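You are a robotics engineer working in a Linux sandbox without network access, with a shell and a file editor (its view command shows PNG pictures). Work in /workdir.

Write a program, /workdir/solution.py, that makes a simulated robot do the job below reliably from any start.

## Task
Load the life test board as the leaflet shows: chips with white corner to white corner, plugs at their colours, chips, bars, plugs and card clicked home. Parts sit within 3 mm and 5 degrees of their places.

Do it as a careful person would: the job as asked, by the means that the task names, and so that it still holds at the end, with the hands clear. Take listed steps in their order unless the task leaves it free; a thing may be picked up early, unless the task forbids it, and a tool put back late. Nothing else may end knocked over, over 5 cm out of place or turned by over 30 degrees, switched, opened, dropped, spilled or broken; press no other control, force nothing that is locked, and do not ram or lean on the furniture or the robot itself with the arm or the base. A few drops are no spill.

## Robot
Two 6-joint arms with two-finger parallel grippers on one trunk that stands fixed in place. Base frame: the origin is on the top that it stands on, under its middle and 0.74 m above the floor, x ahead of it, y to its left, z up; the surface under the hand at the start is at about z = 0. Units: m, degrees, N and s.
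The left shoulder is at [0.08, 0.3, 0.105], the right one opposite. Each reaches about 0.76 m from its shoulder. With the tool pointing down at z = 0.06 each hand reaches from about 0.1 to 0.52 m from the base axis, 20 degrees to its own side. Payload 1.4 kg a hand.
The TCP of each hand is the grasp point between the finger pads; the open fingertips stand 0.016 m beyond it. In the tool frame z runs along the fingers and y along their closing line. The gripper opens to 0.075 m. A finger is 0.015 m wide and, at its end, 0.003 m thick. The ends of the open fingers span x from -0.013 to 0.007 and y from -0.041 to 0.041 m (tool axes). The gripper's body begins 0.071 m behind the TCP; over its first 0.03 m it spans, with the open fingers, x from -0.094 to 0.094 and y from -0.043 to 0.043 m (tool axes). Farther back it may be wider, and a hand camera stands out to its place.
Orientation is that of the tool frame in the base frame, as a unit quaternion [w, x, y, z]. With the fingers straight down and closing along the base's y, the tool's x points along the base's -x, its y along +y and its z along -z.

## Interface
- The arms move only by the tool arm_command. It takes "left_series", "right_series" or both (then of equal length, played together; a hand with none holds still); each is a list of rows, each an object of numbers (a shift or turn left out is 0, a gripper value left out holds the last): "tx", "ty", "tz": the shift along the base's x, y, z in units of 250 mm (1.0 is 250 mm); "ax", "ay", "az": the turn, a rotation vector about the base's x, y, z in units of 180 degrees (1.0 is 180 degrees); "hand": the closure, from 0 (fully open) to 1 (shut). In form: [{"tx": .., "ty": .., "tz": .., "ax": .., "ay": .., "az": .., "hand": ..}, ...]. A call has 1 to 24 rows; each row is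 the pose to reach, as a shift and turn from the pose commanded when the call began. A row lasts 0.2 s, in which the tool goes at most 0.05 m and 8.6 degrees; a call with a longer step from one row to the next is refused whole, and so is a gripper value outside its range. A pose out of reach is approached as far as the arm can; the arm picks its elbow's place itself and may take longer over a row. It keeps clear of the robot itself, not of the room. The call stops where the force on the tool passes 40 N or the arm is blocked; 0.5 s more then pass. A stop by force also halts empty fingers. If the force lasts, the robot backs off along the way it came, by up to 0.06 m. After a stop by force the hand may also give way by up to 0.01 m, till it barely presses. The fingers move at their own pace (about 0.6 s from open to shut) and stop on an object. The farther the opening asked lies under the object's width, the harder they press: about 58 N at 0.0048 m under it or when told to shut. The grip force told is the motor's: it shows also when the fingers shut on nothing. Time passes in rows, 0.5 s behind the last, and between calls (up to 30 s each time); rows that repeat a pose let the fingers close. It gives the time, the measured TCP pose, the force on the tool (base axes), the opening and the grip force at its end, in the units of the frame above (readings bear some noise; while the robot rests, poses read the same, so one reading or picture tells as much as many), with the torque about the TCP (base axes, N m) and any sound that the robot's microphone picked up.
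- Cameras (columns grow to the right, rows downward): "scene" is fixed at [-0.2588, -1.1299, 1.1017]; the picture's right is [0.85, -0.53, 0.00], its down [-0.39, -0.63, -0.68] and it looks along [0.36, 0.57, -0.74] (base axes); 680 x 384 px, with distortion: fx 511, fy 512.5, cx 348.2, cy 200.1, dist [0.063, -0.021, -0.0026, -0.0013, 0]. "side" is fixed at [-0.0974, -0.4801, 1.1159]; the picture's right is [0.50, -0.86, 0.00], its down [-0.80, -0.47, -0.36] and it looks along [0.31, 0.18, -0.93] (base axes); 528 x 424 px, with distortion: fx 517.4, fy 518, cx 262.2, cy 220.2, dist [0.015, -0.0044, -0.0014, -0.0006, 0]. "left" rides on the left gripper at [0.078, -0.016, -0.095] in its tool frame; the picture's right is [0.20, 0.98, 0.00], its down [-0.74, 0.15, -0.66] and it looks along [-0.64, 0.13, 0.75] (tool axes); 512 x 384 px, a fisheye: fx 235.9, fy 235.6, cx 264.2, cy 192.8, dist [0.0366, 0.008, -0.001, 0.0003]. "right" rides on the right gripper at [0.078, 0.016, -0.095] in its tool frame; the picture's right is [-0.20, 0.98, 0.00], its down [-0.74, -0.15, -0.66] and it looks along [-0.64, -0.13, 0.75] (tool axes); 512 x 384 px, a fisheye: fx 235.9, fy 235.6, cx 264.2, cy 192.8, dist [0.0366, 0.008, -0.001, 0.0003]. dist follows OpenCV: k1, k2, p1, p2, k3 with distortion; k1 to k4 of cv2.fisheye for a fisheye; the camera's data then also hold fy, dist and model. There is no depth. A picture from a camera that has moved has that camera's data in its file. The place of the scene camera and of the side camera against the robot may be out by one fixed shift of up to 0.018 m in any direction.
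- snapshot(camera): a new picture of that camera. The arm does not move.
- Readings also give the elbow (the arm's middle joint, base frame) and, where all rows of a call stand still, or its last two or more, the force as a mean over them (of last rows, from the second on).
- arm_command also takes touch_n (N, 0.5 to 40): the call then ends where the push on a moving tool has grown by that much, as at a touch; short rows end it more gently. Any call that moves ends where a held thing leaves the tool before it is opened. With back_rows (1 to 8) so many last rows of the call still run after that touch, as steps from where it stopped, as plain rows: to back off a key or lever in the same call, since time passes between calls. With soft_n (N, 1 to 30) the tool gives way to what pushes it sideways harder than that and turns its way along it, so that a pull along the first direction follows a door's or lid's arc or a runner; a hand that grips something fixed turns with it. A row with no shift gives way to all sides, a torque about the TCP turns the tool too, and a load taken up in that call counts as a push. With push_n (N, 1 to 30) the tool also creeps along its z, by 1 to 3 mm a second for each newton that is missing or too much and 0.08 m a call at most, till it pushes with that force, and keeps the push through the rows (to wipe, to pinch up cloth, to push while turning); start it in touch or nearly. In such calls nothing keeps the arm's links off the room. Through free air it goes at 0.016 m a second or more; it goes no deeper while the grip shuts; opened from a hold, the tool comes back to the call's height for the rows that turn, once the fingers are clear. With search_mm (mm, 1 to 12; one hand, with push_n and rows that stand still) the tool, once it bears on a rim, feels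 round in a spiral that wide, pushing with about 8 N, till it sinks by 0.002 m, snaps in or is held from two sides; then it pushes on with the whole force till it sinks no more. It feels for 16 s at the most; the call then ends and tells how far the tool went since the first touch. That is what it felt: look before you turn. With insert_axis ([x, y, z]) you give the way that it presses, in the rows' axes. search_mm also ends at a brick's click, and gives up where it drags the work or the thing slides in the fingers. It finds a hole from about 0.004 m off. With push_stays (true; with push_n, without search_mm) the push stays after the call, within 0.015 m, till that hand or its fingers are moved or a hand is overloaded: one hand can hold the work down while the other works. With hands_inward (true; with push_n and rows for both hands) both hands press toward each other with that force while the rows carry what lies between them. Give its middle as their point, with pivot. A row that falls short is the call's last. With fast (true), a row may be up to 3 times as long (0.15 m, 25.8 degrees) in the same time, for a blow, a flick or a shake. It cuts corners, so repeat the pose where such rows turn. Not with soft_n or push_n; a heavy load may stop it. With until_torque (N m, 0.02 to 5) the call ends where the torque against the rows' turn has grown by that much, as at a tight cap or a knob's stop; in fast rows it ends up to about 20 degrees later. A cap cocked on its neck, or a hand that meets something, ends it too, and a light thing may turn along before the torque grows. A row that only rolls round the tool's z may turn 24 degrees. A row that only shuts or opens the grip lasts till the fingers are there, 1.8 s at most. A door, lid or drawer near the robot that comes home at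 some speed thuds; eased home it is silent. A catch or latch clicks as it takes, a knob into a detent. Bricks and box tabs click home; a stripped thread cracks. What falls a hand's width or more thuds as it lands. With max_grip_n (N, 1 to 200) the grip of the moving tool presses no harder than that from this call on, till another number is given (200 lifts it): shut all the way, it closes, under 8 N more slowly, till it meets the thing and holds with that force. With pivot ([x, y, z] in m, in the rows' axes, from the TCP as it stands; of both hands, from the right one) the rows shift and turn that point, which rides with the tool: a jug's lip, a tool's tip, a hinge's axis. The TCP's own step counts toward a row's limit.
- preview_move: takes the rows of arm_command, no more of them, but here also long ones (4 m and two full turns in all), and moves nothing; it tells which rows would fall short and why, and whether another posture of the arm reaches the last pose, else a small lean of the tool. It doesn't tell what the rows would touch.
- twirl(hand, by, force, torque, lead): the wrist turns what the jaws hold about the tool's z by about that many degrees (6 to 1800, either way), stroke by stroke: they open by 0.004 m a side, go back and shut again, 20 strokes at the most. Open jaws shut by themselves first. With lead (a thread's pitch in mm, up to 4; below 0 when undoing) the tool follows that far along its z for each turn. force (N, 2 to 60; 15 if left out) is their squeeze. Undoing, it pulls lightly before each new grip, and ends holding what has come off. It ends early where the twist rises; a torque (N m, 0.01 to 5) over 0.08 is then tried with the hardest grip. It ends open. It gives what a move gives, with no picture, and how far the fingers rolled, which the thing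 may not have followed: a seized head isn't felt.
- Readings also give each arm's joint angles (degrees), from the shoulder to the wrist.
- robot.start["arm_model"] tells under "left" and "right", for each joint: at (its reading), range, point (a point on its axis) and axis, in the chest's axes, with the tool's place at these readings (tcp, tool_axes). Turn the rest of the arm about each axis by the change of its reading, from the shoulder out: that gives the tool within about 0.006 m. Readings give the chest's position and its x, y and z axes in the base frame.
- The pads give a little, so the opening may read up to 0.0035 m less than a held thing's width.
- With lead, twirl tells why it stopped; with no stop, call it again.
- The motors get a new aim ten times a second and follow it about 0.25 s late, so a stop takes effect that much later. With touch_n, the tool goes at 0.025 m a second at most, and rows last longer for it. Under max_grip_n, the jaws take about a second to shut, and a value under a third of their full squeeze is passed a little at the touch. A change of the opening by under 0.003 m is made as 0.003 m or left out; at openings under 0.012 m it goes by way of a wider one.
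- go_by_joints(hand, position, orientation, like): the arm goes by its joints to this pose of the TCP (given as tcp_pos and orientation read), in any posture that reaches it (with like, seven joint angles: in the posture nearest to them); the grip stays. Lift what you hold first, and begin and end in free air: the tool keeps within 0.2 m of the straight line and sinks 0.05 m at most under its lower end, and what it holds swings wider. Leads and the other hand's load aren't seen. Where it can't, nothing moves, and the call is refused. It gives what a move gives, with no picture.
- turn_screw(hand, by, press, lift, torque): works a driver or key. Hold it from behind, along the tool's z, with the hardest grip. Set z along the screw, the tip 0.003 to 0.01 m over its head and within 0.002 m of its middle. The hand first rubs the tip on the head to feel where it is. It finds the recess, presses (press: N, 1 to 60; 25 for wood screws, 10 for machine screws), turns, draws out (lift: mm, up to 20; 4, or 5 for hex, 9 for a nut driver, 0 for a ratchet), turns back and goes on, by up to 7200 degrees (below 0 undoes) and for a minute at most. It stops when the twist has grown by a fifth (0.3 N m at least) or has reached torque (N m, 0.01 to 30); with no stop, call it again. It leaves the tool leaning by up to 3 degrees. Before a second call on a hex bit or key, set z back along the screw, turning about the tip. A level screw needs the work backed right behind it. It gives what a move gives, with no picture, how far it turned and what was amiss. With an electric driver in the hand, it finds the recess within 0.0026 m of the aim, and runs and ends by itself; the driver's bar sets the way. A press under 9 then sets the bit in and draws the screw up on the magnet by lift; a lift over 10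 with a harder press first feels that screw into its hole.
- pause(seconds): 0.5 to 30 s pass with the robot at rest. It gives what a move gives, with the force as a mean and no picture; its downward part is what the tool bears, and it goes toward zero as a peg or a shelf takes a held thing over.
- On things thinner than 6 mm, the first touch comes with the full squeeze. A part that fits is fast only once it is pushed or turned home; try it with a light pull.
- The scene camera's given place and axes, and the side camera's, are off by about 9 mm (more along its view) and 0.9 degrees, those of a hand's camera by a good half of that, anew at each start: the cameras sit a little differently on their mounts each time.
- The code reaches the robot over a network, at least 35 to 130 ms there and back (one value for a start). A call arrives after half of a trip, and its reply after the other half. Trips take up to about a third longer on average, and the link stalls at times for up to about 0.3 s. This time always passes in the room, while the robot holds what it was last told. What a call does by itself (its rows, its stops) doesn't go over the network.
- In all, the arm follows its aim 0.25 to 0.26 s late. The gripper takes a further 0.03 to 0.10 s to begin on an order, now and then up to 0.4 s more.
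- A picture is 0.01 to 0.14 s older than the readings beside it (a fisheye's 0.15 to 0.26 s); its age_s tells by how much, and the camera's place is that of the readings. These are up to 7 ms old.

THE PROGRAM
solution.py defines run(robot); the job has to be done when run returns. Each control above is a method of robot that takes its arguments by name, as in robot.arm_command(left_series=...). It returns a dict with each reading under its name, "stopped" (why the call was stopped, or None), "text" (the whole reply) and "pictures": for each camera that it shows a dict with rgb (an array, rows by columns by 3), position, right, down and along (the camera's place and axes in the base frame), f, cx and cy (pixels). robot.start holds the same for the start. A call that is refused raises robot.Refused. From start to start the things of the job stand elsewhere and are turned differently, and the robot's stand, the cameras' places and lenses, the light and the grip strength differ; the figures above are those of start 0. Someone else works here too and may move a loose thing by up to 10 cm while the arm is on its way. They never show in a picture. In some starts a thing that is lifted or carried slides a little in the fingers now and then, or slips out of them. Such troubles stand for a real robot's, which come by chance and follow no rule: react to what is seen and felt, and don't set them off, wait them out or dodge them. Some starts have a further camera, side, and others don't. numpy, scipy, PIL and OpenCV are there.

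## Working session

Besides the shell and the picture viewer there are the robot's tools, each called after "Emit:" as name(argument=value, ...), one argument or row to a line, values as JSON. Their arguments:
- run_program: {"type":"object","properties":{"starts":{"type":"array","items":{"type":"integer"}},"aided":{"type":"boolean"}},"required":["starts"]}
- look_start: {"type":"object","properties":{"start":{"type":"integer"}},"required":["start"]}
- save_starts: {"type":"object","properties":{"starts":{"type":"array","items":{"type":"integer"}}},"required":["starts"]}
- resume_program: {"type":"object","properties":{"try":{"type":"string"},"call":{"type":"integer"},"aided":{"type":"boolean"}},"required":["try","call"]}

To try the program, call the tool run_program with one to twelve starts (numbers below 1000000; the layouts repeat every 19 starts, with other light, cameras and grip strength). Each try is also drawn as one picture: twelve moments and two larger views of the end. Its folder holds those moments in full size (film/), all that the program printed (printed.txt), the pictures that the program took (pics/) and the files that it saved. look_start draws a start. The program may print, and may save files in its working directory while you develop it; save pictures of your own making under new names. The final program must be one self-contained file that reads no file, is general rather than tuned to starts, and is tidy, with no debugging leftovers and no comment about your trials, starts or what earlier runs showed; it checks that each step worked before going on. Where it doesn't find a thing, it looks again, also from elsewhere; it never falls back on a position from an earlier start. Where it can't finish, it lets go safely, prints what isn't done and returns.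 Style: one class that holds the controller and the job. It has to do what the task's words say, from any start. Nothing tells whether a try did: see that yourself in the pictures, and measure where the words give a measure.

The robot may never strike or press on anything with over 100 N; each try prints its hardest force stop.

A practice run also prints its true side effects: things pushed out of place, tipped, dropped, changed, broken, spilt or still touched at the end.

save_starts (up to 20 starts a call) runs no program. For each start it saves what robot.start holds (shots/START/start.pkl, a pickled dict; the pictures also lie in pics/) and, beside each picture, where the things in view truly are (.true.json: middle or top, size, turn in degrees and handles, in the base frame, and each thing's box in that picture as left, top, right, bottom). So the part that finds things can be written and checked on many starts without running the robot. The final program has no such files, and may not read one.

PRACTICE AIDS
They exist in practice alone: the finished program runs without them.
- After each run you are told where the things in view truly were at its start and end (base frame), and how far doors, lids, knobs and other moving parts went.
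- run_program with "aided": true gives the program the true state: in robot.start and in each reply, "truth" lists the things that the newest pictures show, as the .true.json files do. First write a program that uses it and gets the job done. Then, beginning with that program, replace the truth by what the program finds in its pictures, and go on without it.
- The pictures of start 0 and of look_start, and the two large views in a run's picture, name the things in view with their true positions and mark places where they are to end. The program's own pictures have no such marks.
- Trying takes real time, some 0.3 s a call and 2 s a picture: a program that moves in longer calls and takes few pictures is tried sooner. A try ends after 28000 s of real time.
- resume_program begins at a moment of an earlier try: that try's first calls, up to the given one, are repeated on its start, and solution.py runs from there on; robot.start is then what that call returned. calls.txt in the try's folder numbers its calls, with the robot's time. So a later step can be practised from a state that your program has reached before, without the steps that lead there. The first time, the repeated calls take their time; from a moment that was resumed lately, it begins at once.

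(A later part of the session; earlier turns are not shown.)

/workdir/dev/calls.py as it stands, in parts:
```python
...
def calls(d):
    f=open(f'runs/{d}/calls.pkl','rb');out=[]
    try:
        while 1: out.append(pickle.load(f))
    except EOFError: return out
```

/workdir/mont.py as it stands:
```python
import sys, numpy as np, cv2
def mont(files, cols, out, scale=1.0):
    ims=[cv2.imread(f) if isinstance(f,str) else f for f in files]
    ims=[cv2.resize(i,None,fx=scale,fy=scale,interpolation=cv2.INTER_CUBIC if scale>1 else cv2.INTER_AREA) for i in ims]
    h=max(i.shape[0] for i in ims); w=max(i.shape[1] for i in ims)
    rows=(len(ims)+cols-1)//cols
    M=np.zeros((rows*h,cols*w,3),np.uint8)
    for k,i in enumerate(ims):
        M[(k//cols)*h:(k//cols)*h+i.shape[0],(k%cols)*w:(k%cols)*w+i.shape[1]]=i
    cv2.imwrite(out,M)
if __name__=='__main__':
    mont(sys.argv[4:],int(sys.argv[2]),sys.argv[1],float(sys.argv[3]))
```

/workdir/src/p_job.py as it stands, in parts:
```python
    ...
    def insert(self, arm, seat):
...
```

```bash
cd /workdir && cat src/p_job.py src/z_run.py
```

```text
    # ------------------------------------------------------------ handling

    def refind(self, view, part, anew=False):
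        """Corrects a loose part's place by a close picture. Gives its pose as seen, and how far it was out."""
        kind, fits = part.kind, [refit(view, part)]
        fits[0].score += 0.03
        fits += [find_part(view, kind, blob, kind.rests) for blob in blobs(view, kind)
                 if anew and np.linalg.norm(blob.spot - middle_of(part)) < 0.03]
        found = max(filter(None, fits), key=lambda found: found.score)
        if found.score < DOUBTFUL:
            self.forget(part)
            self.take_stock([view], kind)
            raise Trouble("the part isn't where it was")
        moves = np.linalg.norm(apply(found.place @ kind.twins, kind.skin) - apply(part.place, kind.skin), axis=-1).max(1)
        part.place, part.score = found.place @ kind.twins[moves.argmin()], found.score
        return found.seen @ kind.twins[moves.argmin()], moves.min()

    def forget(self, part):
        self.parts = [other for other in self.parts if other is not part]

    def mind_neighbours(self, view, part):
        """Corrects the places of the things round a part by a close picture."""
        for other in self.parts:
            if other.seat is None and 0 < np.linalg.norm(middle_of(other) - middle_of(part)) < 0.12:
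                found = refit(view, other)
                other.place = found.place if found.score > SURE else other.place
        self.map_ground(view, strays=True)

    def fit_held(self, view, others=()):
        """Measures how the part lies in the fingers."""
        arm, part = view.arm, view.arm.held
        closing = np.abs(part.grip[:3, 1]) > 0.7
        sigma = spread(np.where(closing, 0.5, 2), np.where(closing, 1.5, 1))
        found = fit(view, part.kind.shape, part.sight, sigma, others, prior=part.first_sight)
        if found.matched < 0.55:
            x, z, angle = combinations(*[np.linspace(-1, 1, 7)] * 3)
            places = inverse(part.grip @ shift(0.012 * x, 0, 0.012 * z) @ turn("y", 24 * angle) @ arm.mount)
            scores = paint_evidence(view, surface_spots(view, part.kind.shape, part.sight, view.blockers), places)
            fits = [fit(view, part.kind.shape, place, 3 * sigma, others) for place in places[np.argsort(-scores)[:5]]]
            slid = max(fits, key=lambda other: other.matched * other.count)
            if slid.matched * slid.count > 1.3 * found.matched * found.count:
                found, part.first_sight = slid, slid.place
        if found.matched < 0.3:
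            raise Trouble("the part doesn't lie in the fingers as it should")
        part.sight = found.place
        part.grip = inverse(arm.mount @ pose(part.sight[:3, :3], part.sight[:3, 3] * part.scale))

    def pick(self, part, move):
        arm = move.arm
        self.go_to(arm, part.place @ move.start, 0.035, move.opening)
        view = self.look(arm)
        seen, moved = self.refind(view, part, anew=True)
        self.mind_neighbours(view, part)
        cost = work_costs(arm, (part.place @ move.start)[None], move.opening - 4, self.maps(arm, part), 0, -15 * MM)
        if moved > 0.015 or np.isinf(cost):
            raise Trouble("the part needs another grip")
        self.lower(arm, seen @ move.start, 26, 18)
        seen, moved = self.refind(self.look(arm), part)
        if moved > 0.006:
            raise Trouble("the part has moved")
        self.lower(arm, seen @ move.start, 11, 5)
        self.glide(arm, seen @ move.start, 0.005, free=False)
        arm.source = self.tool(arm)
        self.set_fingers(arm, 0)
        if not -5 < self.opening(arm) - move.width < 3:
            self.set_fingers(arm, move.opening)
            raise Trouble("the fingers didn't close on the part")
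        arm.held, part.width, part.failures, part.scale = part, move.width, 0, 1.0
        part.grip = move.grip @ from_twist(to_twist(inverse(seen @ move.start) @ arm.source) * (1, 0, 1, 0, 1, 0))
        part.first_sight = part.sight = inverse(part.grip @ arm.mount)
        self.rise(arm)
        self.fit_held(self.look(arm))

    def release(self, arm, gap):
        part, arm.held = arm.held, None
        self.set_fingers(arm, part.width + gap)

    def put_down(self, arm, place):
        part = arm.held
        self.go_to(arm, place @ part.grip, 0.025)
        self.fit_held(self.look(arm))
        self.lower(arm, place @ part.grip, 14, 6)
        self.glide(arm, shift(z=-0.004) @ place @ part.grip, 0.003, free=False)
        part.place = place
        self.release(arm, PICK_GAP)
        self.rise(arm)

    def see_board(self, arm):
        """A new picture, and the board's pose in its camera's frame."""
        view = self.look(arm)
        for rough in (False, True):
            board = self.sight_board(view, rough)
            if board is not None:
                if np.linalg.norm((board - self.board)[:3, 3]) > 0.003:
                    board = inverse(view.place) @ board
                    self.calibrate([view])
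                    return view, board
                return view, inverse(view.place) @ board
        raise Trouble("the board isn't seen")

    def over_seat(self, arm, seat):
        """Where a picture shows the seat, and the held part's pose in the seat's frame."""
        view, board = self.see_board(arm)
        self.fit_held(view, [(BOARD, board)] + self.loaded(board))
        return view.place @ board @ seat, inverse(arm.held.grip @ arm.mount @ board @ seat)

    def touch_down(self, arm, seat, aside=0.0):
        """Lines the held part up over its seat's mouth and sets it down lightly; then as `over_seat`."""
        goal = self.over_seat(arm, seat)[0] @ shift(aside, aside, arm.held.kind.mouth) @ arm.held.grip
        self.lower(arm, goal, 5.5, 3)
        self.glide(arm, shift(z=-0.005) @ goal, 0.002, free=False)
        return self.over_seat(arm, seat)

    def enter(self, arm, seat):
        """Lets the held part into its guides, anew while it lands on their rim.

        A picture tells a small part's distance poorly, so that is measured first, with the part set on the rim.
        """
        part, kind = arm.held, arm.held.kind
        mouth = shift(z=kind.mouth)
        self.go_to(arm, self.board @ seat @ mouth @ part.grip, max(0.022, POST_TOP * MM + 0.01 - (seat @ mouth)[2, 3]))
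        goal = self.over_seat(arm, seat)[0] @ mouth @ part.grip
        self.lower(arm, goal, max(15, (self.tool(arm) - goal)[2, 3] / MM - 8), 9)
        for attempt in range(12):
            measuring = attempt == 0 and kind is not SINK and kind is not BAR
            goal, offset = self.touch_down(arm, seat, 0.003 * measuring)
            if measuring:
                camera = (offset @ part.grip @ arm.mount)[2, 3]
                part.scale = np.clip(part.scale * (camera - kind.mouth) / (camera - offset[2, 3]), 0.96, 1.04)
            elif foot_height(kind, offset) < kind.mouth - (1.1 * MM if kind.entry else 2 * MM):
                return goal
            self.rise(arm, 0.009)
        raise Trouble("the part doesn't enter its seat")

    def press(self, arm, point):
        """Pushes down through a point, harder and harder till a click is heard."""
        tool = self.tool(arm)
        for force in (10, 18, 25, 31, 36):
            if not self.clicks:
                self.push(arm, tool, point, force)
        self.push(arm, tool, point, 0)

    def insert(self, arm, seat):
        part, kind, self.clicks = arm.held, arm.held.kind, 0
        goal = self.enter(arm, seat)
        if not kind.entry:
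            self.glide(arm, goal @ shift(z=-0.002) @ part.grip, 0.004, free=False)
            goal, offset = self.over_seat(arm, seat)
            if kind.clicks:
                self.press(arm, goal[:3, 3])
                goal, offset = self.over_seat(arm, seat)
            if not self.clicks and foot_height(kind, offset) > 4 * MM:
                self.rise(arm, kind.mouth + 0.01)
                raise Trouble("the part jams in its guides")
        part.seat, part.place, part.fast = seat, self.board @ seat, self.clicks > 0
        self.release(arm, RELEASE_GAP)
        self.rise(arm)

    def check_seated(self, arm, part):
        """Where a new picture shows a part's seat. A part that doesn't sit there is loose again."""
        view, board = self.see_board(arm)
        others = [(BOARD, board)] + [(other.kind.shape, board @ other.seat) for other in self.parts
                                     if other.seat is not None and other is not part]
        found = fit(view, part.kind.shape, board @ part.seat, spread((1.5, 1.5, 2), 3), others)
        offset = inverse(board @ part.seat) @ found.place
        if found.matched < 0.45 or foot_height(part.kind, offset) > 5 * MM or apart(np.eye(4), offset)[1] > 3.5:
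            part.place, part.seat = levelled(part.kind, part.place @ shift(z=part.kind.mouth), part.place @ offset), None
            raise Trouble("the part doesn't sit in its seat")
        return view.place @ board @ part.seat

    def make_fast(self, part):
        """Checks a part that has been let go in its seat and, if it is to click, presses it with the shut fingers."""
        if not part.kind.clicks:
            self.check_seated(self.last_arm, part)
            part.fast = True
            return
        top = shift(z=part.kind.skin[:, 2].max())
        yaw, pitch = combinations(np.arange(0, 360, 15), np.arange(-35, 36, 7))
        tips = top @ turn("z", yaw) @ turn("y", 180 - pitch) @ shift(-MM, 0, -0.016)
        tools = shift(z=0.006) @ part.place @ tips
        costs = self.prices(part, [self.maps(arm) for arm in self.arms], tools, 6)
        costs += [apart(self.tool(arm), tools)[1] / 200 + (arm is not self.last_arm) for arm in self.arms]
        if np.isinf(costs.min()):
            raise Trouble("no way to press the part")
        side, index = np.unravel_index(costs.argmin(), costs.shape)
        arm, tip, self.clicks = self.arms[side], tips[index], 0
        self.go_to(arm, part.place @ tip, 0.035, 0)
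        goal = self.check_seated(arm, part)
        self.lower(arm, goal @ tip, 18, 8)
        self.glide(arm, goal @ tip, 0.003, free=False)
        try:
            self.press(arm, (goal @ top)[:3, 3])
        finally:
            part.fast = self.clicks > 0
        self.rise(arm)
        if not part.fast:
            raise Trouble("the part doesn't click")

    # ------------------------------------------------------------ the job

    def holder(self):
        return next((arm for arm in self.arms if arm.held), None)

    def missing(self, kind):
        """How many seats of a kind lack a part that sits fast."""
        return len(self.free_seats(kind)) + len(self.unfastened(kind))

    def unfastened(self, kind):
        return [part for part in self.parts if part.kind is kind and part.seat is not None and not part.fast]

    def step(self, kind):
        """Takes a part of a kind one step further: off the table, to where it can be regripped, to its seat or home."""
        arm = self.holder()
        for part in self.unfastened(kind):
            return self.make_fast(part)
        for part in [arm.held] if arm else self.loose(kind):
            move = self.plan(part)
            if np.isfinite(move.price):
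                self.last_arm = move.arm
                if not arm:
                    return self.pick(part, move)
                return self.put_down(arm, move.place) if move.seat is None else self.insert(arm, move.seat)
        if arm:
            return self.put_down(arm, arm.held.place)
        self.survey((0.24, 0.19)[self.setbacks % 2])
        self.setbacks += 1

    def recover(self):
        """Draws the hands up after trouble, and forgets a part that has left the fingers."""
        self.setbacks += 1
        for arm in self.arms:
            part = arm.held
            if part:
                part.failures += 1
                if self.opening(arm) < part.width - 6:
                    arm.held = None
                    self.forget(part)
            if self.tool(arm)[2, 3] < 0.09:
                with suppress(Trouble):
                    self.rise(arm, 0.025)

    def load(self, kind):
        """Fills the seats of a kind, and tells whether that worked."""
        for left in range(self.missing(kind), 0, -1):
            self.setbacks = 0
            for _ in range(30):
                if self.missing(kind) < left or self.setbacks > 8:
                    break
                try:
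                    self.step(kind)
                except (Trouble, self.robot.Refused):
                    self.recover()
            if self.missing(kind) >= left:
                return False
        return True

    def withdraw(self):
        """Lets go of whatever is held where it is safe, and takes the hands away."""
        for arm in self.arms:
            if arm.held:
                with suppress(Trouble):
                    self.put_down(arm, arm.held.place)
        for arm in self.arms:
            with suppress(Trouble):
                self.park(arm)

    def do_job(self):
        self.first_look()
        self.survey()
        all(self.load(kind) for kind in KINDS)
        self.withdraw()
        for kind in KINDS:
            if self.missing(kind):
                print(f"Not done: {self.missing(kind)} x {kind.name}")


def run(robot):
    BoardLoader(robot).do_job()
```

```bash
cd /workdir && cat src/c_models.py src/f_arm.py src/g_map.py
```

```text
# ---------------------------------------------------------------- what the things look like

GAMMA = 2.0
# Each paint's tones (see `tone`) lie near a line from its lit to its shaded look. The last triple is the line's width.
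PAINTS = {
    "table": [(0.05, 0, 0), (-0.5, 0, 0.02), (0.1, 0.022, 0.04)],
    "green": [(-0.25, -0.28, -0.15), (-0.85, -0.6, 0.15), (-1.7, -0.5, 0.3), (0.15, 0.09, 0.08)],
    "metal": [(0.06, -0.12, -0.28), (-0.8, -0.03, -0.04), (0.1, 0.022, 0.035)],
    "brown": [(-0.5, 0.2, 0.09), (-1.55, 0.15, 0.4), (0.1, 0.055, 0.07)],
    "blue": [(-0.38, -0.58, -0.82), (-1.3, -0.6, -0.62), (0.15, 0.13, 0.11)],
    "dark": [(-0.92, -0.08, -0.18), (-1.9, -0.1, 0.13), (0.12, 0.05, 0.07)],
    "white": [(0.42, -0.09, -0.23), (-0.3, -0.045, -0.13), (0.09, 0.018, 0.035)],
    "red": [(-0.47, 0.9, -0.11), (-1.35, 0.8, 0.22), (0.12, 0.1, 0.07)],
    "yellow": [(-0.08, 0.1, 0.85), (-0.95, 0.17, 1.2), (0.12, 0.035, 0.18)],
    "orange": [(-0.22, 0.51, 0.5), (-1.15, 0.58, 0.9), (0.1, 0.055, 0.13)],
    "purple": [(-0.33, 0.07, -0.31), (-1.2, 0.05, -0.15), (0.1, 0.035, 0.06)],
    "paper": [(0.1, -0.07, -0.17), (-0.3, -0.05, -0.12), (0.1, 0.022, 0.04)],
}
PAINT_CODES = {name: code for code, name in enumerate(["hidden", "any", *PAINTS], -2)}

PCB = 17.6                      # the circuit board's face over the table
STATIONS = (-80, 0, 80)         # along the board
SOCKET_Y, PLUG_Y, LABEL_Y, SLOT_X, POST_Y, POST_TOP = 16, -51, -66, 134, 35, PCB + 55


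def board_shape():
    solids = [box(0, 0, 318, 158, 0, PCB - 1.8, "metal"), box(0, 0, 308, 148, PCB - 1.8, PCB, "green")]
    for x in STATIONS:
        solids += walls(x, SOCKET_Y, (51.6, 51.6), (35.2, 35.2), PCB, PCB + 9, "brown")
        solids += walls(x, PLUG_Y, (27.6, 15.8), (21.2, 9.2), PCB, PCB + 8, "dark")
        solids += [box(x, SOCKET_Y, 35.2, 35.2, PCB, PCB + 4.5, "brown"),
                   corner_mark(x - 25.8, SOCKET_Y - 25.8, 9.7, PCB + 9), corner_mark(x - 34, SOCKET_Y - 34, 15, PCB),
                   box(x, LABEL_Y, 30, 8, PCB, PCB + 0.05, "any")]
        solids += [disc(x, SOCKET_Y + y, 5.5, PCB, POST_TOP, "hidden") for y in (-POST_Y, POST_Y)]
    return shape(solids + walls(SLOT_X, SOCKET_Y, (13.6, 79.6), (3.2, 61.2), PCB, PCB + 10, "blue"), 3)


def finger_solids(sign, opening):
    """One finger in the tool's frame. Each section: z, back edge, gap, thickness at the front and at the back."""
    sections = [(16, -5.2, 0, 3, 3), (-11.2, -28.5, 0.6, 7.6, 4), (-49.3, -63, 3.4, 23.4, 8), (-60, -90, 3.4, 23.4, 8)]
    rings = [[(x, sign * (opening / 2 + y), z) for x, y in ((7.1, gap), (7.1, front), (edge, back), (edge, gap))]
             for z, edge, gap, front, back in sections]
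    return [loft(upper, lower, paint) for lower, upper, paint in zip(rings, rings[1:], ("dark", "dark", "hidden"))]


@lru_cache(maxsize=None)
def hand_shape(opening):
    """The gripper as its own camera sees it, at an opening in millimetres."""
    return shape(finger_solids(1, opening) + finger_solids(-1, opening) + [box(-42, 0, 100, 130, -130, -60, "hidden")], 2)


def grips(frame, width, depths, slides=(0,), tilt=56, flush=False):
    """Poses of the tool that close along a frame's y, with the fingertips one of `depths` beyond its origin.

    If `flush`, the lower corner of leaning fingertips goes no deeper than that.
    """
    back, pitch, depth, slide = combinations((0, 180), [p for p in np.arange(-16, 17) * 6.9 if abs(p) < tilt], depths, slides)
    lift = flush * 5.5 * np.abs(np.sin(pitch * DEG))
    tools = frame @ shift(slide * MM, 0, lift * MM) @ turn("z", back) @ turn("y", 180 - pitch) @ shift(-MM, 0, (depth - 16) * MM)
    return tools, np.full(len(tools), width), 0.15 * (max(depths) - depth) + np.abs(slide) / 30 + lift / 2


def across(height):
    return shift(z=height * MM) @ turn("z", 90)


def part_kind(name, paint, solids, rests, seats, ways_to_grip, mouth, clicks, entry=0):
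    """A kind of part: the paint it is known by, the ways it rests, its seats on the board and the ways to grip it.

    Its guides take it `mouth` over its seat, and the fingers let it go down but for `entry`.
    """
    tools, widths, prices = (np.concatenate(values) for values in zip(*ways_to_grip))
    return Record(name=name, paint=paint, shape=shape(solids, 1.5), skin=np.float32(skin(solids, 8)), rests=rests,
                  seats=[shift(x * MM, y * MM, (PCB + z) * MM) for x, y, z in seats], mouth=mouth * MM, clicks=clicks, entry=entry * MM,
                  twins=turn("z", [0] if name == "chip" else [0, 180]), grips=tools, widths=widths, prices=prices)


def resting(lift, axis="x", degrees=0, middle=0):
    """A part's pose on a flat top: turned about a point `middle` over its foot, which comes to lie at `lift`."""
    return shift(z=lift * MM) @ turn(axis, degrees) @ shift(z=-middle * MM)


def post_holes(diameter, height):
    return [disc(0, y, diameter, height, height + 0.05, "any", 12) for y in (-POST_Y, POST_Y)]


def plug_kind(colour):
    return part_kind(colour + " plug", colour, [box(0, 0, 20, 8, 0, 8, "dark"), box(0, 0, 26, 14, 8, 28, colour)],
                     [resting(7, "x", 90, 18), resting(0), resting(4)], [(x, PLUG_Y, 0) for x in STATIONS],
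                     [grips(across(21), 26, (0.5, 4, 8), tilt=112), grips(shift(z=21 * MM), 14, (0.5, 4, 8)),
                      *(grips(shift(z=14 * MM) @ turn("x", side), 28, (4,)) for side in (-90, 90))], mouth=8, clicks=1)


BOARD = board_shape()
LEAFLET = shape([loft(*([(x, y + dy, z) for x, dy in ((-210, 0), (210, 0), (210, 3), (-210, 3))]
                        for y, z in ((-96, 0), (93, 265))), "paper")], 6)
CHIP = part_kind("chip", "yellow", [box(0, 0, 34, 34, 0, 4.5, "hidden"), box(0, 0, 40, 40, 4.5, 8, "purple"),
                                    box(0, 0, 24, 24, 8, 9, "yellow"), corner_mark(-20, -20, 10.3, 8)],
                 [resting(12), resting(0)], [(x, SOCKET_Y, 5.5) for x in STATIONS],
                 [grips(frame, 40, (2,), tilt=36, flush=True) for frame in (across(6), shift(z=6 * MM))], mouth=3.5, clicks=1, entry=2)
SINK = part_kind("heat sink", "blue", [box(0, 0, 44, 86, 0, 5, "blue"), *post_holes(6.8, 5),
                                       *(box(x, 0, 2, 52, 5, 26, "blue") for x in range(-21, 22, 6))],
                 [resting(0)], [(x, SOCKET_Y, 14.5) for x in STATIONS],
                 [grips(across(16), 44, (8, -3), (0, -14, 14))], mouth=40.5, clicks=0)
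BAR = part_kind("clamp bar", "orange", [box(0, 0, 16, 86, 0, 11, "orange"), *post_holes(6.6, 11)],
                [resting(0)], [(x, SOCKET_Y, 40) for x in STATIONS],
                [grips(across(7), 16, (4, 1.5), (0, -14, 14, -26, 26))], mouth=15, clicks=1)
PLUGS = [plug_kind(colour) for colour in ("white", "yellow", "red")]
CARD = part_kind("pattern card", "white", [box(0, 0, 2, 60, 0, 42, "green"), box(0, 0, 12, 44, 42, 56, "white"),
                                           box(0, 0, 6, 40, 18, 34, "dark")],
                 [resting(4)], [(SLOT_X, SOCKET_Y, 0)], [grips(across(50), 12, (7,))], mouth=10, clicks=1)
KINDS = [CHIP, SINK, BAR, *PLUGS, CARD]


def middle_of(part):
    return apply(part.place, part.kind.shape.middle)


def foot_height(kind, offset):
    """How high a part's foot stands over its seat: its middle, or its highest corner if it leans."""
    corners = kind.shape.corners
    return max(offset[2, 3], apply(offset, corners[corners[:, 2] == 0])[:, 2].max() - 0.7 * MM)


def levelled(kind, resting_place, seen):
    """A resting pose, slid and turned on its level to where a part is seen."""
    change = seen @ inverse(resting_place)
    middle, goal = apply(resting_place, kind.shape.middle), apply(seen, kind.shape.middle)
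    return shift(*goal[:2]) @ turn("z", np.arctan2(change[1, 0], change[0, 0]) / DEG) @ shift(*-middle[:2]) @ resting_place


# ---------------------------------------------------------------- the arms

SHOULDERS = {"left": np.array([0.06, 0.3, 0.105]), "right": np.array([0.06, -0.3, 0.105])}
JOINT_RANGE = np.array([[-146, -88, 2, -88, 2, -118], [146, 118, 175, 88, 178, 118]])
JOINT_FRICTION = np.array([0.2, 0.45, 0.38, 0.4, 0.38, 0.32])   # how far a moving joint trails its aim
# How an arm differs from its readings: six joint offsets, four sags, the foot's shift (mm) and the foot's tilt.
USUAL_TERMS = np.array([0, 0, 0, 0, 0, 0, 0.5, 0, 0.5, 0, 0, 0, -2, 0, -0.8])
TERM_SPREADS = np.array([1, 0.6, 0.6, 2.5, 1.5, 3.5, 0.4, 0.2, 0.4, 0.4, 15, 15, 5, 0.4, 0.4])
UPPER_ARM, FOREARM, FOREARM_RISE, WRIST_DROP = 0.264, 0.245, 0.06, 0.074
JOINT_STIFFNESS = np.array([80, 80, 80, 10, 10, 10]) * DEG      # N m for a degree
JOINT_LEVERS = np.array([1, 1, 1, 0.6, 0.5, 0.4])               # how much a joint moves the hand
TRAVEL_HEIGHT = 0.15
DOWN = turn("y", 180)
FLANGE = DOWN @ shift(0.044, 0, 0.1663)


def links(side, angles):
    """The frames of the elbow, the wrist and the tool."""
    q = np.moveaxis(np.asarray(angles), -1, 0)
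    shoulder = shift(*SHOULDERS[side]) @ turn("z", q[0]) @ shift(0.02) @ turn("y", q[1])
    elbow = shoulder @ shift(0, 0, UPPER_ARM) @ turn("y", q[2] - 90)
    wrist = elbow @ shift(FOREARM, 0, FOREARM_RISE) @ turn("y", q[3] - 90)
    return elbow, wrist, wrist @ shift(0, 0, -WRIST_DROP) @ turn("x", 90 - q[4]) @ turn("z", -q[5]) @ FLANGE


def tool_at(side, angles):
    return links(side, angles)[2]


def angles_for(side, tool):
    """The joint angles that give a pose of the tool, and how far the elbow stays from being stretched."""
    flange = shift(*-SHOULDERS[side]) @ tool @ inverse(FLANGE)
    swing = np.arctan2(flange[..., 1, 3], flange[..., 0, 3]) / DEG
    m = turn("z", -swing) @ flange
    pitch = np.arctan2(m[..., 0, 2], m[..., 2, 2])
    out, up = m[..., 0, 3] + WRIST_DROP * np.sin(pitch) - 0.02, m[..., 2, 3] + WRIST_DROP * np.cos(pitch)
    lower = np.hypot(FOREARM, FOREARM_RISE)
    bend = np.arccos(np.clip((out ** 2 + up ** 2 - UPPER_ARM ** 2 - lower ** 2) / (2 * UPPER_ARM * lower), -1, 1))
    lift = (np.arctan2(out, up) - np.arctan2(lower * np.sin(bend), UPPER_ARM + lower * np.cos(bend))) / DEG
    elbow = (bend + np.arctan2(FOREARM_RISE, FOREARM)) / DEG
    angles = np.stack([swing, lift, elbow, pitch / DEG + 180 - lift - elbow,
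                       90 + np.arcsin(np.clip(m[..., 1, 2], -1, 1)) / DEG,
                       -np.arctan2(m[..., 1, 0], m[..., 1, 1]) / DEG], -1)
    return angles, (bend / DEG - 14) / 2


def jacobian(side, angles, point=np.eye(4)):
    """Shift and turn in the base's axes of a point that rides with the tool, for a degree of each joint."""
    here = tool_at(side, angles) @ point
    moved = tool_at(side, angles + 0.01 * np.eye(6)) @ point
    turns = Rotation.from_matrix(moved[:, :3, :3] @ here[:3, :3].T).as_rotvec()
    return np.c_[moved[:, :3, 3] - here[:3, 3], turns].T / 0.01


def joint_errors(terms, angles):
    """True minus read joint angles: an offset for each joint, and the sag of four joints under the arm's weight."""
    q = np.moveaxis(angles, -1, 0) * DEG
    pitch, forearm = q[1] + q[2] + q[3] - np.pi, np.sin(q[1] + q[2])
    loads = np.stack([np.sin(q[1]) + 0.6 * forearm - 1, forearm - 1, -np.sin(pitch), -np.cos(q[4])], -1)
    errors = np.zeros(np.shape(angles)) + terms[:6]
    errors[..., 1:5] += terms[6:10] * loads
    return errors


def footing(arm):
    """How an arm's foot is shifted and tilted against the readings' frame."""
    shoulder, terms = SHOULDERS[arm.side], arm.terms
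    return shift(*shoulder + terms[10:13] * MM) @ turn("x", terms[13]) @ turn("y", terms[14]) @ shift(*-shoulder)


def true_tool(arm, motors):
    return footing(arm) @ tool_at(arm.side, motors + joint_errors(arm.terms, motors))


def motors_for(arm, tool):
    """The motors' angles that truly give a pose of the tool, and how far they stay from their limits."""
    angles, stretch = angles_for(arm.side, inverse(footing(arm)) @ tool)
    motors = angles - joint_errors(arm.terms, angles - joint_errors(arm.terms, angles))
    return motors, np.minimum(np.minimum(motors - JOINT_RANGE[0], JOINT_RANGE[1] - motors).min(-1), stretch)


def hand_pose(position, yaw, pitch=0.0):
    """A tool pose: fingers down and camera behind them at no yaw; with pitch the fingers point ahead."""
    return pose(position=position) @ turn("z", yaw) @ turn("y", -np.asarray(pitch)) @ DOWN


def ring_point(side, swing, radius, height):
    """A point at a bearing and a distance from an arm's foot."""
    return (shift(*SHOULDERS[side][:2], height) @ turn("z", swing) @ shift(radius))[..., :3, 3]


def lookout(arm, swing, radius):
    """A posture that looks out over the table from above everything on it."""
    return motors_for(arm, hand_pose(ring_point(arm.side, swing, radius, 0.155), swing))[0]


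# ---------------------------------------------------------------- what stands in the way

CELL, MAP_CORNER, MAP_SIZE = 2 * MM, np.array([-0.4, -1.0]), (620, 1000)
FREE, UNSEEN, HOLDER, STRAY = 1, 0, -1, -2      # what is known of a cell of the table
HOLDER_TOP = 12 * MM
MAST = [disc(0, 0, 104, 0, 60, "dark", 16), disc(0, 0, 72, 0, 100, "dark"),
        *(box(-105 - 10 * step, 0, 260 - 20 * step, 46, 0, 150 + 48 * step, "dark") for step in range(12))]
LEAFLET_STEPS = [box(0, 10 * step, 436, 208 - 20 * step, 0, 28 * (step + 1), "paper") for step in range(10)]
HAND_BULK = np.float32(skin([box(-42, 0, 110, 88, -110, -66, "dark"), box(-87, 0, 20, 88, -66, -56, "dark"),
                             disc(-44, 0, 80, -270, -110, "dark"), box(40, 0, 64, 50, -110, -80, "dark"),
                             box(83, 0, 24, 56, -125, -101, "dark")], 24))
WRIST_BULK = np.float32([[-60, 0, -30], [0, 0, -30], [45, 0, -106], [75, 0, -106], [105, 0, -106]]) * MM


@lru_cache(maxsize=None)
def finger_skin(opening, spacing=5):
    return np.float32(skin(finger_solids(1, opening) + finger_solids(-1, opening), spacing))


def cells(points):
    index = ((points[..., :2] - np.float32(MAP_CORNER)) / CELL).astype(np.int32)
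    return np.clip(index[..., 0], 0, MAP_SIZE[0] - 1), np.clip(index[..., 1], 0, MAP_SIZE[1] - 1)


@lru_cache(maxsize=None)
def cell_points():
    x, y = np.meshgrid(*(MAP_CORNER[k] + CELL * (np.arange(MAP_SIZE[k]) + 0.5) for k in (0, 1)), indexing="ij")
    return np.float32(np.stack([x, y, 0 * x], -1))


def paint_cells(grid, points, value):
    """Fills the cells under the hull of points."""
    cv2.fillConvexPoly(grid, cv2.convexHull(np.c_[cells(points)[::-1]]), float(value))
    return grid


def height_maps(ground, lumps):
    """The height of things over each cell, widened by 2, 6, 14 and 30 mm. Each lump is the corners of a solid."""
    heights = np.float32(ground < UNSEEN) * np.float32(HOLDER_TOP)
    for corners in sorted(lumps, key=lambda corners: corners[:, 2].max()):
        paint_cells(heights, corners, corners[:, 2].max())
    widened = []
    for step in range(15):
        heights = cv2.dilate(heights, cv2.getStructuringElement(cv2.MORPH_CROSS if step % 2 else cv2.MORPH_RECT, (3, 3)))
        widened.append(heights)
    return Record(tight=widened[0], near=widened[2], wide=widened[6], far=widened[14])


def clearance(tools, points, heights):
    """For each pose of a stack, how high the lowest of the points stays over the things under it."""
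    least = np.zeros(len(tools))
    for first in range(0, len(tools), 2000):
        moved = apply(np.float32(tools[first:first + 2000]), points)
        least[first:first + 2000] = (moved[..., 2] - heights[cells(moved)]).min(-1)
    return least


def arm_lumps(arm, motors):
    """An idle arm as columns."""
    elbow, wrist, tool = links(arm.side, motors)
    shoulder, post = SHOULDERS[arm.side], disc(0, 0, 90, 0, 45, "dark").corners
    joints = [*np.linspace(shoulder, elbow[:3, 3], 5), wrist[:3, 3], apply(wrist, WRIST_BULK[-1]) + (0, 0, 0.03)]
    return [np.r_[post + a, post + b] for a, b in zip(joints, joints[1:])] + [
        disc(0, 0, 100, 0, 45, "dark").corners + shoulder, apply(tool, np.r_[HAND_BULK, finger_skin(75)])]


def self_room(arm, motors):
    """About how far the hand stays from the zone ahead of its own upper arm that the robot keeps it out of."""
    room, bent = np.ones(len(motors)), motors[:, 2] > 95
    elbow, _, tool = links(arm.side, motors[bent])
    upper_arm = elbow @ turn("y", 90 - motors[bent, 2]) @ shift(0.059, 0, -UPPER_ARM - 0.088)
    x, y, z = apply(np.float32(inverse(upper_arm) @ tool), np.r_[HAND_BULK, finger_skin(40, 12)]).T
    room[bent] = np.sqrt(x.clip(0) ** 2 + y ** 2 + z.clip(None, 0) ** 2).min(0) - 0.012
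    for barred in arm.barred:
        room[np.linalg.norm((motors - barred) * JOINT_LEVERS, axis=1) < 4] = -1
    return room


def body_room(arm, motors, tools, hand_map, wrist_map):
    """How far the hand's body and the wrist stay over all things."""
    wrists = footing(arm) @ links(arm.side, motors)[1]
    return np.minimum(clearance(tools, HAND_BULK, hand_map), clearance(wrists, WRIST_BULK, wrist_map))


def work_costs(arm, tools, openings, maps, strict=1.0, own_room=8 * MM):
    """What it costs to come down to poses of the tool and work there; infinite where the arm can't."""
    openings, costs = np.broadcast_to(openings, tools.shape[:-2]), np.full(tools.shape[:-2], np.inf)
    able = (tools[..., 2, 2] < -0.45 - 0.1 * strict) & (np.linalg.norm(tools[..., :3, 3] - SHOULDERS[arm.side], axis=-1) < 0.74)
    motors, spare = motors_for(arm, tools[able])
    spare = np.minimum(spare, motors_for(arm, shift(z=0.035) @ tools[able])[1] + 1)
    kept = spare > 0.5 + 1.5 * strict
    able[able] = kept
    tools, openings, motors, spare = tools[able], openings[able], motors[kept], spare[kept]
    room, own = body_room(arm, motors, tools, maps.wide, maps.far), self_room(arm, motors)
    clear, tight = own > own_room, room < MM
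    clear[tight] &= body_room(arm, motors[tight], tools[tight], maps.near, maps.wide) > MM * strict
    for opening in np.unique(openings):
        chosen = (openings == opening) & clear
        fingers = finger_skin(round(opening), 5 if len(tools) < 3000 else 40)
        clear[chosen] = clearance(tools[chosen], fingers, maps.tight) > MM * strict
    tilt = np.arccos(-tools[:, 2, 2].clip(-1, 1)) / DEG
    price = (tilt / 30) ** 2 + (tilt / 50) ** 8 + 4 / spare + (motors[:, 5] / 150) ** 2
    price += 8 * MM / np.maximum(room, MM) + 16 * MM / np.maximum(own, 2 * MM) - np.minimum(own, 0) / MM / 2
    price[clear] += 0.5 * (clearance(tools[clear], HAND_BULK, maps.far) < 0)
    costs[able] = np.where(clear, price, np.inf)
    return costs


def way_cost(arm, start, end, reach, maps):
    """The price of passing near things on a straight move of the joints. `reach` are the fingers' and load's points."""
    motors = np.linspace(start, end, int(np.abs(end - start).max() / 1.5) + 2)
    tools, own = true_tool(arm, motors), self_room(arm, motors)
    if min(clearance(tools, reach, maps.tight).min(), body_room(arm, motors, tools, maps.tight, maps.wide).min(),
           own.min() + 10 * MM) < -2 * MM:
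        return np.inf
    room = np.min([clearance(tools, reach, maps.wide), body_room(arm, motors, tools, maps.wide, maps.far), own], axis=0)
    return (np.clip(20 - room / MM, 0, 40) * 0.5
            + np.clip(15 - clearance(tools, np.r_[reach, HAND_BULK], maps.far) / MM, 0, 40) * 0.05).sum()


def route(arm, start, goal, reach, maps):
    """The postures to pass on the cheapest way to a goal, or None. Straight up from either end is always allowed."""
    ends, lifts = true_tool(arm, np.array([start, goal])), shift(z=np.array([0.02, 0.04, 0.07, 0.1]))[:, None]
    level = hand_pose(ends[:, :3, 3], np.arctan2(-ends[:, 0, 1], ends[:, 1, 1]) / DEG)
    halfway = np.array([between(end, flat, 0.5) for end, flat in zip(ends, level)])
    swing, radius, roll = combinations(np.arange(-140, 141, 20), (0.2, 0.3), (start[5], goal[5], 0))
    tools = np.concatenate([ends, *lifts @ ends, *lifts @ halfway, *lifts @ level,
                            hand_pose(ring_point(arm.side, swing, radius, TRAVEL_HEIGHT), swing - roll)])
    nodes, spare = motors_for(arm, tools)
    nodes[:2], usable = (start, goal), clearance(tools, np.r_[reach, HAND_BULK], maps.wide) > 0
    usable[:10] = True
    usable[2:] &= spare[2:] > 0.5
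    costs = np.linalg.norm((nodes[:, None] - nodes) * JOINT_LEVERS, axis=-1) + 5
    costs[~usable] = costs[:, ~usable] = np.inf
    checked = np.zeros(costs.shape, bool)
    while True:
        before, path = dijkstra(costs, indices=1, return_predecessors=True)[1], [0]
        while path[-1] > 1 or len(path) == 1:
            path.append(before[path[-1]])
        if path[-1] < 0:
            return None
        unchecked = [(i, j) for i, j in zip(path, path[1:]) if not checked[i, j]]
        if not unchecked:
            return nodes[path[1:]]
        for i, j in unchecked:
            price = way_cost(arm, nodes[i], nodes[j], reach, maps)
            costs[i, j] = costs[j, i] = costs[i, j] + (min(price, 100) if abs(i - j) == 2 and i + j < 18 else price)
            checked[i, j] = checked[j, i] = True


PICK_GAP, RELEASE_GAP = 18, 8       # millimetres by which the fingers stand wider than the part


def pick_poses(part):
    """The poses, openings and prices to take a part with: square on, or askew so that the fingers turn it."""
    skews, gaps = np.array([0, 0, 15, -15, 30, -30, 45, -45])[:, None], np.array([PICK_GAP] + [10] * 7)[:, None]
    tools = part.place @ part.kind.grips
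    tips = pose(position=apply(tools, np.array([MM, 0, 0.016])))
    openings = (part.kind.widths + 15 * np.abs(np.sin(skews * DEG))) / np.cos(skews * DEG) + gaps
    prices = part.kind.prices + (PICK_GAP - gaps) / 8 + np.abs(skews) / 4 + np.where(openings > 75, np.inf, 0)
    return tips @ turn("z", skews) @ inverse(tips) @ tools, openings.clip(0, 75).round(), prices
```

```bash
cd /workdir && cat dev/trace.py dev/state.py dev/calls.py pre.py; ls runs/016*
```

```text
import pickle,time,traceback,sys,functools
np.set_printoptions(precision=2,suppress=True,linewidth=200,legacy='1.25')
LOG=open('trace.txt','a',buffering=1);CALLS=[]
def say(*a): print(re.sub(' +',' ',' '.join(map(str,a))).replace('[ ','[').replace(' ]',']'),file=LOG)
class Rec:
    def __init__(s,r): s.r=r;s.start=r.start;s.Refused=r.Refused;s.n=0;s.t=0;s.f=open('calls.pkl','wb');pickle.dump(dict(r.start),s.f)
    def __getattr__(s,name):
        def call(**k):
            s.n+=1
            try: o=getattr(s.r,name)(**k)
            except s.Refused as e: say('  REFUSED',name,e);pickle.dump((name,k,str(e)),s.f);raise
            pickle.dump((name,k,o),s.f);s.f.flush();s.t=o.get('t',s.t)
            extra={x:y for x,y in o.items() if not x.startswith(('left_','right_','chest')) and 'joints allow' not in x and x not in('t','text','pictures','truth','stops so far') and y}
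            if extra and name!='preview_move': say(f'  #{s.n} {name}',extra)
            return o
        return call
def tw(m): t=to_twist(m);return np.r_[t[:3]/MM,t[3:]/DEG].round(1)
def wrap(name,after):
    f=getattr(BoardLoader,name)
    def g(self,*a,**k):
        o=f(self,*a,**k);m=after(self,o,*a,**k)
        if m is not None: say(f'#{self.robot.n} t{self.robot.t:.0f} {name}',m)
        return o
    setattr(BoardLoader,name,g)
def where(p): return f"({p[0,3]*1000:.0f},{p[1,3]*1000:.0f},{p[2,3]*1000:.0f},y{np.arctan2(p[1,0],p[0,0])/DEG:.0f})"
def tilt(T): return round(np.arccos(np.clip(-T[2,2],-1,1))/DEG)
wrap('survey',lambda J,o,*a,**k:f"board {where(J.board)} leaflet {where(J.leaflet)} "+' '.join(f"{p.kind.name[:3]}{where(p.place)}{p.score:.2f}" for p in J.parts)+f"\n labels {J.labels.ravel()} terms {J.arms[0].terms} {J.arms[1].terms}")
wrap('plan',lambda J,m,p:f"{p.kind.name} {where(p.place)} price {m.price:.1f} {m.arm.side} "+('held' if m.arm.held else f"skew{apart(m.start,m.grip)[1]:.0f} open{m.opening:.0f}")+f" w{m.width} tilt {tilt(p.place@m.grip)}>{tilt(m.place@m.grip)} to {where(m.place)} {'seat' if m.seat is not None else 'spot'}")
wrap('refind',lambda J,o,v,p,anew=0:f"moved {o[1]/MM:.1f} {where(o[0])} dz{(o[0]-p.place)[2,3]/MM:.1f} {p.score:.2f}")
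wrap('fit_held',lambda J,o,v,*a:f"{tw(inverse(v.arm.held.first_sight)@v.arm.held.sight)} w{J.opening(v.arm):.1f} m{LAST[0].matched:.2f}")
wrap('over_seat',lambda J,o,a,s:f"{tw(o[1])} m{LAST[0].matched:.2f}")
wrap('touch_down',lambda J,o,a,s,d=0:f"{a.held.kind.name} {'RIM' if d else ''} {tw(o[1]@shift(z=-a.held.kind.mouth))}")
wrap('allowed',lambda J,o,a,t,w:f"{o} {a.side} own {self_room(a,motors_for(a,t[None])[0])[0]/MM:.0f} {motors_for(a,t)[0].round()}")
wrap('check_seated',lambda J,o,a,p:f"{p.kind.name} {tw(inverse(o)@J.tool(a)@a.mount@LAST[0].place)} m{LAST[0].matched:.2f} clicks {J.clicks}")
import pickle,zlib,io
def _ids(): return {id(k):i for i,k in enumerate(KINDS)}
def dump_state(J):
    f=io.BytesIO();p=pickle.Pickler(f);ids=_ids();p.persistent_id=lambda o:ids.get(id(o))
    d={k:v for k,v in J.__dict__.items() if k not in('robot',)}
    d['reading']={k:v for k,v in d['reading'].items() if k!='pictures'}
    p.dump(d);return zlib.compress(f.getvalue(),1)
STATES=open('states.pkl','wb')
for _n in('plan','travel','make_fast'):
    def _mk(f):
        def g(self,*a,**k):
            self.args=a;pickle.dump((self.robot.n,dump_state(self)),STATES);STATES.flush();return f(self,*a,**k)
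        return g
    setattr(BoardLoader,_n,_mk(getattr(BoardLoader,_n)))
wrap('push',lambda J,o,a,t,p,f:f"{f}N off {((J.tool(a)-t)[:3,3]/MM).round(1)} F {J.reading[a.side+'_wrist_force']}")
wrap('glide',lambda J,o,a,g,*r,free=True:f"{'free' if free else 'touch'} off {((J.tool(a)-g)[:3,3]/MM).round(1)} rot {tw(inverse(g)@J.tool(a))[3:]} F {J.reading[a.side+'_wrist_force']}")
_rec=BoardLoader.recover
def recover(self):
    e=sys.exc_info();say(f'#{self.robot.n} TROUBLE',repr(e[1])[:200],'<',' '.join(f.name for f in traceback.extract_tb(e[2]) if f.name!='g'));_rec(self)
BoardLoader.recover=recover
LAST=[None];_fit=fit
def fit(*a,**k):
    LAST[0]=_fit(*a,**k);return LAST[0]
def run(robot):
    J=BoardLoader(Rec(robot))
    try: J.do_job()
    except Exception: say('CRASH');say(traceback.format_exc());print(traceback.format_exc()[-300:])
    say('END cpu',round(time.process_time()),'missing',[J.missing(k) for k in KINDS])
import pickle,zlib,io
def _ids(): return {id(k):i for i,k in enumerate(KINDS)}
def dump_state(J):
    f=io.BytesIO();p=pickle.Pickler(f);ids=_ids();p.persistent_id=lambda o:ids.get(id(o))
    d={k:v for k,v in J.__dict__.items() if k not in('robot',)}
    d['reading']={k:v for k,v in d['reading'].items() if k!='pictures'}
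    p.dump(d);return zlib.compress(f.getvalue(),1)
def load_state(run,n):
    f=open(f'/workdir/runs/{run}/states.pkl','rb');best=None
    try:
        while 1:
            k,b=pickle.load(f)
            if k<=n: best=(k,b)
    except EOFError: pass
    u=pickle.Unpickler(io.BytesIO(zlib.decompress(best[1])));u.persistent_load=lambda i:KINDS[i]
    J=BoardLoader.__new__(BoardLoader);J.__dict__.update(u.load());J.n=best[0];return J
import pickle
def calls(d):
    f=open(f'runs/{d}/calls.pkl','rb');out=[]
    try:
        while 1: out.append(pickle.load(f))
    except EOFError: return out
import sys,glob,pickle,time,json; sys.path.insert(0,'/workdir')
_src=''.join(open(_f).read() for _f in sorted(glob.glob('/workdir/src/[a-z]_*.py')))
open('/workdir/tmp/all.py','w').write(_src)
exec(compile(_src,'/workdir/tmp/all.py','exec'))
from mont import mont
np.set_printoptions(precision=3,suppress=True,linewidth=170,legacy='1.25')
camT=camera_place
PCOL=dict(table=(150,130,90),green=(0,160,0),metal=(160,190,190),brown=(130,60,20),blue=(0,60,255),dark=(0,0,0),white=(255,255,255),red=(255,0,0),yellow=(255,255,0),orange=(255,130,0),purple=(200,0,200),paper=(200,200,160))
def paintimg(v):
    C=np.array([PCOL[n] for n in PAINTS],float)
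    return (np.einsum('khw,kc->hwc',v.shares,C)+(1-v.shares.sum(0))[...,None]*np.array([0,255,255])).astype(np.uint8)[:,:,::-1]
def draw(v,items,sc=2,im=None,others=()):
    if im is None: im=cv2.resize((255*(v.rgb[:,:,::-1]/255)**.8).astype(np.uint8),None,fx=sc,fy=sc,interpolation=cv2.INTER_CUBIC)
    for k,(b,pl) in enumerate(items):
        e=visible_edges(v,b,pl,[x for j,x in enumerate(items) if j!=k]+list(others))
        for u,l in zip(project(v,apply(pl,b.points[e.index])),e.lone):
            cv2.circle(im,tuple(int(t) for t in np.round(((u+.5)*sc-.5)*16)),14,(255,0,255) if l else (255,255,0),-1,cv2.LINE_AA,4)
    return im
runs/016_start19:
calls.pkl
calls.txt
film
film.png
pics
printed.txt
solution.py
states.pkl
trace.txt

runs/016_start25:
calls.pkl
calls.txt
film
film.png
pics
printed.txt
solution.py
states.pkl
trace.txt

runs/016_start29:
calls.pkl
calls.txt
film
film.png
pics
printed.txt
solution.py
states.pkl
trace.txt

runs/016_start30:
calls.pkl
calls.txt
film
film.png
pics
printed.txt
solution.py
states.pkl
trace.txt
```

```bash
cd /workdir && cat > tmp/u1.py <<'E'
import sys,re; sys.path.insert(0,'dev')
from calls import calls
for r in ('016_start25','016_start29'):
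    C=calls(r)
    k=0
    for n,c in enumerate(C[1:],1):
        name,kw,o=c
        if isinstance(o,dict) and 'out of reach' in o.get('text',''):
            rows=kw.get('left_series') or kw.get('right_series')
            m=re.search(r'out of reach.*',o['text'])
            print(r,n,name,len(rows),'L' if 'left_series' in kw else 'R',m.group(0)[:420]); k+=1
            if k>5: break
print([k for k in o.keys()])
E
python tmp/u1.py
```

```text
016_start25 45 arm_command 7 L out of reach, approached as far as the arm can: row 3 (row 3: joint 4 at its end (1 is at the shoulder); short by 0.021 m and 0.0 degrees)
016_start25 123 arm_command 24 R out of reach, approached as far as the arm can: row 18 (row 18: joint 4 at its end (1 is at the shoulder); short by 0.022 m and 3.0 degrees)
016_start25 141 arm_command 24 L out of reach, approached as far as the arm can: row 3 (row 3: joint 4 at its end (1 is at the shoulder); short by 0.023 m and 1.0 degrees)
016_start25 142 arm_command 7 L out of reach, approached as far as the arm can: row 5 (row 5: the arm would meet the robot's body; short by 0.026 m and 4.0 degrees)
016_start25 144 arm_command 24 L out of reach, approached as far as the arm can: row 6 (row 6: joint 4 at its end (1 is at the shoulder); short by 0.028 m and 2.0 degrees)
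016_start25 145 arm_command 18 L out of reach, approached as far as the arm can: row 1 (row 1: joint 4 at its end (1 is at the shoulder); short by 0.01 m and 1.0 degrees)
016_start29 45 arm_command 7 L out of reach, approached as far as the arm can: row 3 (row 3: joint 4 at its end (1 is at the shoulder); short by 0.019 m and 0.0 degrees)
016_start29 157 arm_command 23 R out of reach, approached as far as the arm can: row 18 (row 18: joint 4 at its end (1 is at the shoulder); short by 0.033 m and 4.0 degrees)
016_start29 236 arm_command 8 L out of reach, approached as far as the arm can: row 2 (row 2: joint 4 at its end (1 is at the shoulder); short by 0.004 m and 3.0 degrees)
016_start29 239 arm_command 7 L out of reach, approached as far as the arm can: row 5 (row 5: joint 4 at its end (1 is at the shoulder); short by 0.033 m and 4.0 degrees)
016_start29 243 arm_command 24 R out of reach, approached as far as the arm can: row 1 (row 1: joint 4 at its end (1 is at the shoulder); short by 0.024 m and 4.0 degrees)
016_start29 250 arm_command 5 R out of reach, approached as far as the arm can: row 1 (row 1: joint 4 at its end (1 is at the shoulder); short by 0.012 m and 3.0 degrees)
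['stopped', 'text', 't', 'left_tcp_pos', 'left_orientation', 'left_wrist_force', 'left_ft_torque', 'left_width', 'left_finger_force', 'left_joint angles', 'left_elbow', 'right_tcp_pos', 'right_orientation', 'right_wrist_force', 'right_ft_torque', 'right_width', 'right_finger_force', 'right_joint angles', 'right_elbow', 'right hand out of reach, approached as far as the arm can', "right joints allow a turn about the tool's z of", 'chest position', 'chest axes', 'pictures']
```

```bash
cd /workdir && cat > tmp/u1.py <<'E'
exec(open('pre.py').read())
sys.path.insert(0,'dev')
from calls import calls
import collections
C=calls('016_start25')
for n in (44,45,123,124):
    name,kw,o=C[n];s='left' if 'left_series' in kw else 'right'
    print(n,name,o['t'],o[s+'_tcp_pos'],o[s+'_joint angles'],C[n-1][2][s+'_tcp_pos'])
    if n in(45,123): print([[round(r[k]*250) for k in('tx','ty','tz')] for r in kw[s+'_series']]); print(o['text'][:200].replace('\n',' | '),'...',re.findall('out of reach.*',o['text']))
forms=collections.Counter()
for r in glob.glob('runs/01[3-6]*'):
    try: C=calls(r[5:])
    except Exception: continue
    for c in C[1:]:
        if isinstance(c[2],dict) and c[0]=='arm_command':
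            for m in re.findall('out of reach.*',c[2]['text']): forms[re.sub(r'[\d.]+','N',m)[:140]]+=1
for k,v in forms.most_common(12): print(v,k)
E
python tmp/u1.py
```

```text
Traceback (most recent call last):
  File "/workdir/tmp/u1.py", line 8, in <module>
    print(n,name,o['t'],o[s+'_tcp_pos'],o[s+'_joint angles'],C[n-1][2][s+'_tcp_pos'])
                 ~^^^^^
KeyError: 't'
```

```bash
cd /workdir && cat > tmp/u1.py <<'E'
exec(open('pre.py').read())
sys.path.insert(0,'dev')
from calls import calls
import collections
C=calls('016_start25')
last=None
for n in range(1,125):
    name,kw,o=C[n]
    if name=='arm_command' and n in (45,123,124):
        s='left' if 'left_series' in kw else 'right'
        print(n,name,o['t'],o[s+'_tcp_pos'],o[s+'_joint angles'],last[s+'_tcp_pos'],last['t'])
        print([[round(r[k]*250) for k in('tx','ty','tz')] for r in kw[s+'_series']]); print(re.findall('out of reach.*',o['text']))
    if name in('arm_command','pause'): last=o
forms=collections.Counter()
for r in glob.glob('runs/01[3-6]*'):
    try: C=calls(r[5:])
    except Exception: continue
    for c in C[1:]:
        if isinstance(c[2],dict) and c[0]=='arm_command':
            for m in re.findall('out of reach.*',c[2]['text']): forms[re.sub(r'[\d.]+','N',m)[:140]]+=1
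for k,v in forms.most_common(12): print(v,k)
E
python tmp/u1.py
```

```text
45 arm_command 55.5 [0.0563, 0.5619, 0.1761] [-90.6, 7.9, 0.0, 84.3, 87.2, 90.6, 1.0] [0.0568, 0.4921, 0.1559] 46.5
[[1, 32, 13], [1, 64, 22], [2, 94, 26], [4, 123, 26], [5, 150, 22], [7, 175, 14], [8, 197, 3]]
['out of reach, approached as far as the arm can: row 3 (row 3: joint 4 at its end (1 is at the shoulder); short by 0.021 m and 0.0 degrees)']
123 arm_command 154.2 [0.2844, -0.5582, 0.1534] [-49.2, 25.4, 0.0, 66.6, 86.9, 93.4, 14.4] [0.2572, -0.1348, 0.0817] 149.8
[[0, 0, 14], [20, -16, 19], [38, -34, 23], [55, -55, 27], [69, -78, 31], [82, -102, 35], [92, -128, 39], [100, -156, 42], [105, -184, 46], [107, -214, 49], [106, -243, 52], [102, -273, 54], [95, -303, 57], [85, -333, 59], [71, -361, 61], [55, -389, 63], [36, -415, 65], [14, -439, 66], [-10, -461, 68], [-37, -481, 69], [-66, -498, 70], [-97, -512, 70], [-129, -524, 71], [-163, -532, 71]]
['out of reach, approached as far as the arm can: row 18 (row 18: joint 4 at its end (1 is at the shoulder); short by 0.022 m and 3.0 degrees)']
124 arm_command 155.1 [0.2526, -0.5639, 0.1467] [-54.1, 23.1, 0.0, 71.8, 85.9, 93.0, 13.1] [0.2844, -0.5582, 0.1534] 154.2
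[[-35, -5, 0]]
[]
54 out of reach, approached as far as the arm can: row N (row N: joint N at its end (N is at the shoulder); short by N m and N degrees)
7 out of reach, approached as far as the arm can: row N (row N: the arm would meet the robot's body; short by N m and N degrees)
7 out of reach, approached as far as the arm can: row N (row N: the arm is stretched; short by N m and N degrees)
4 out of reach, approached as far as the arm can: row N (row N: the arm can't take that pose from this posture; short by N m and N degrees)
```

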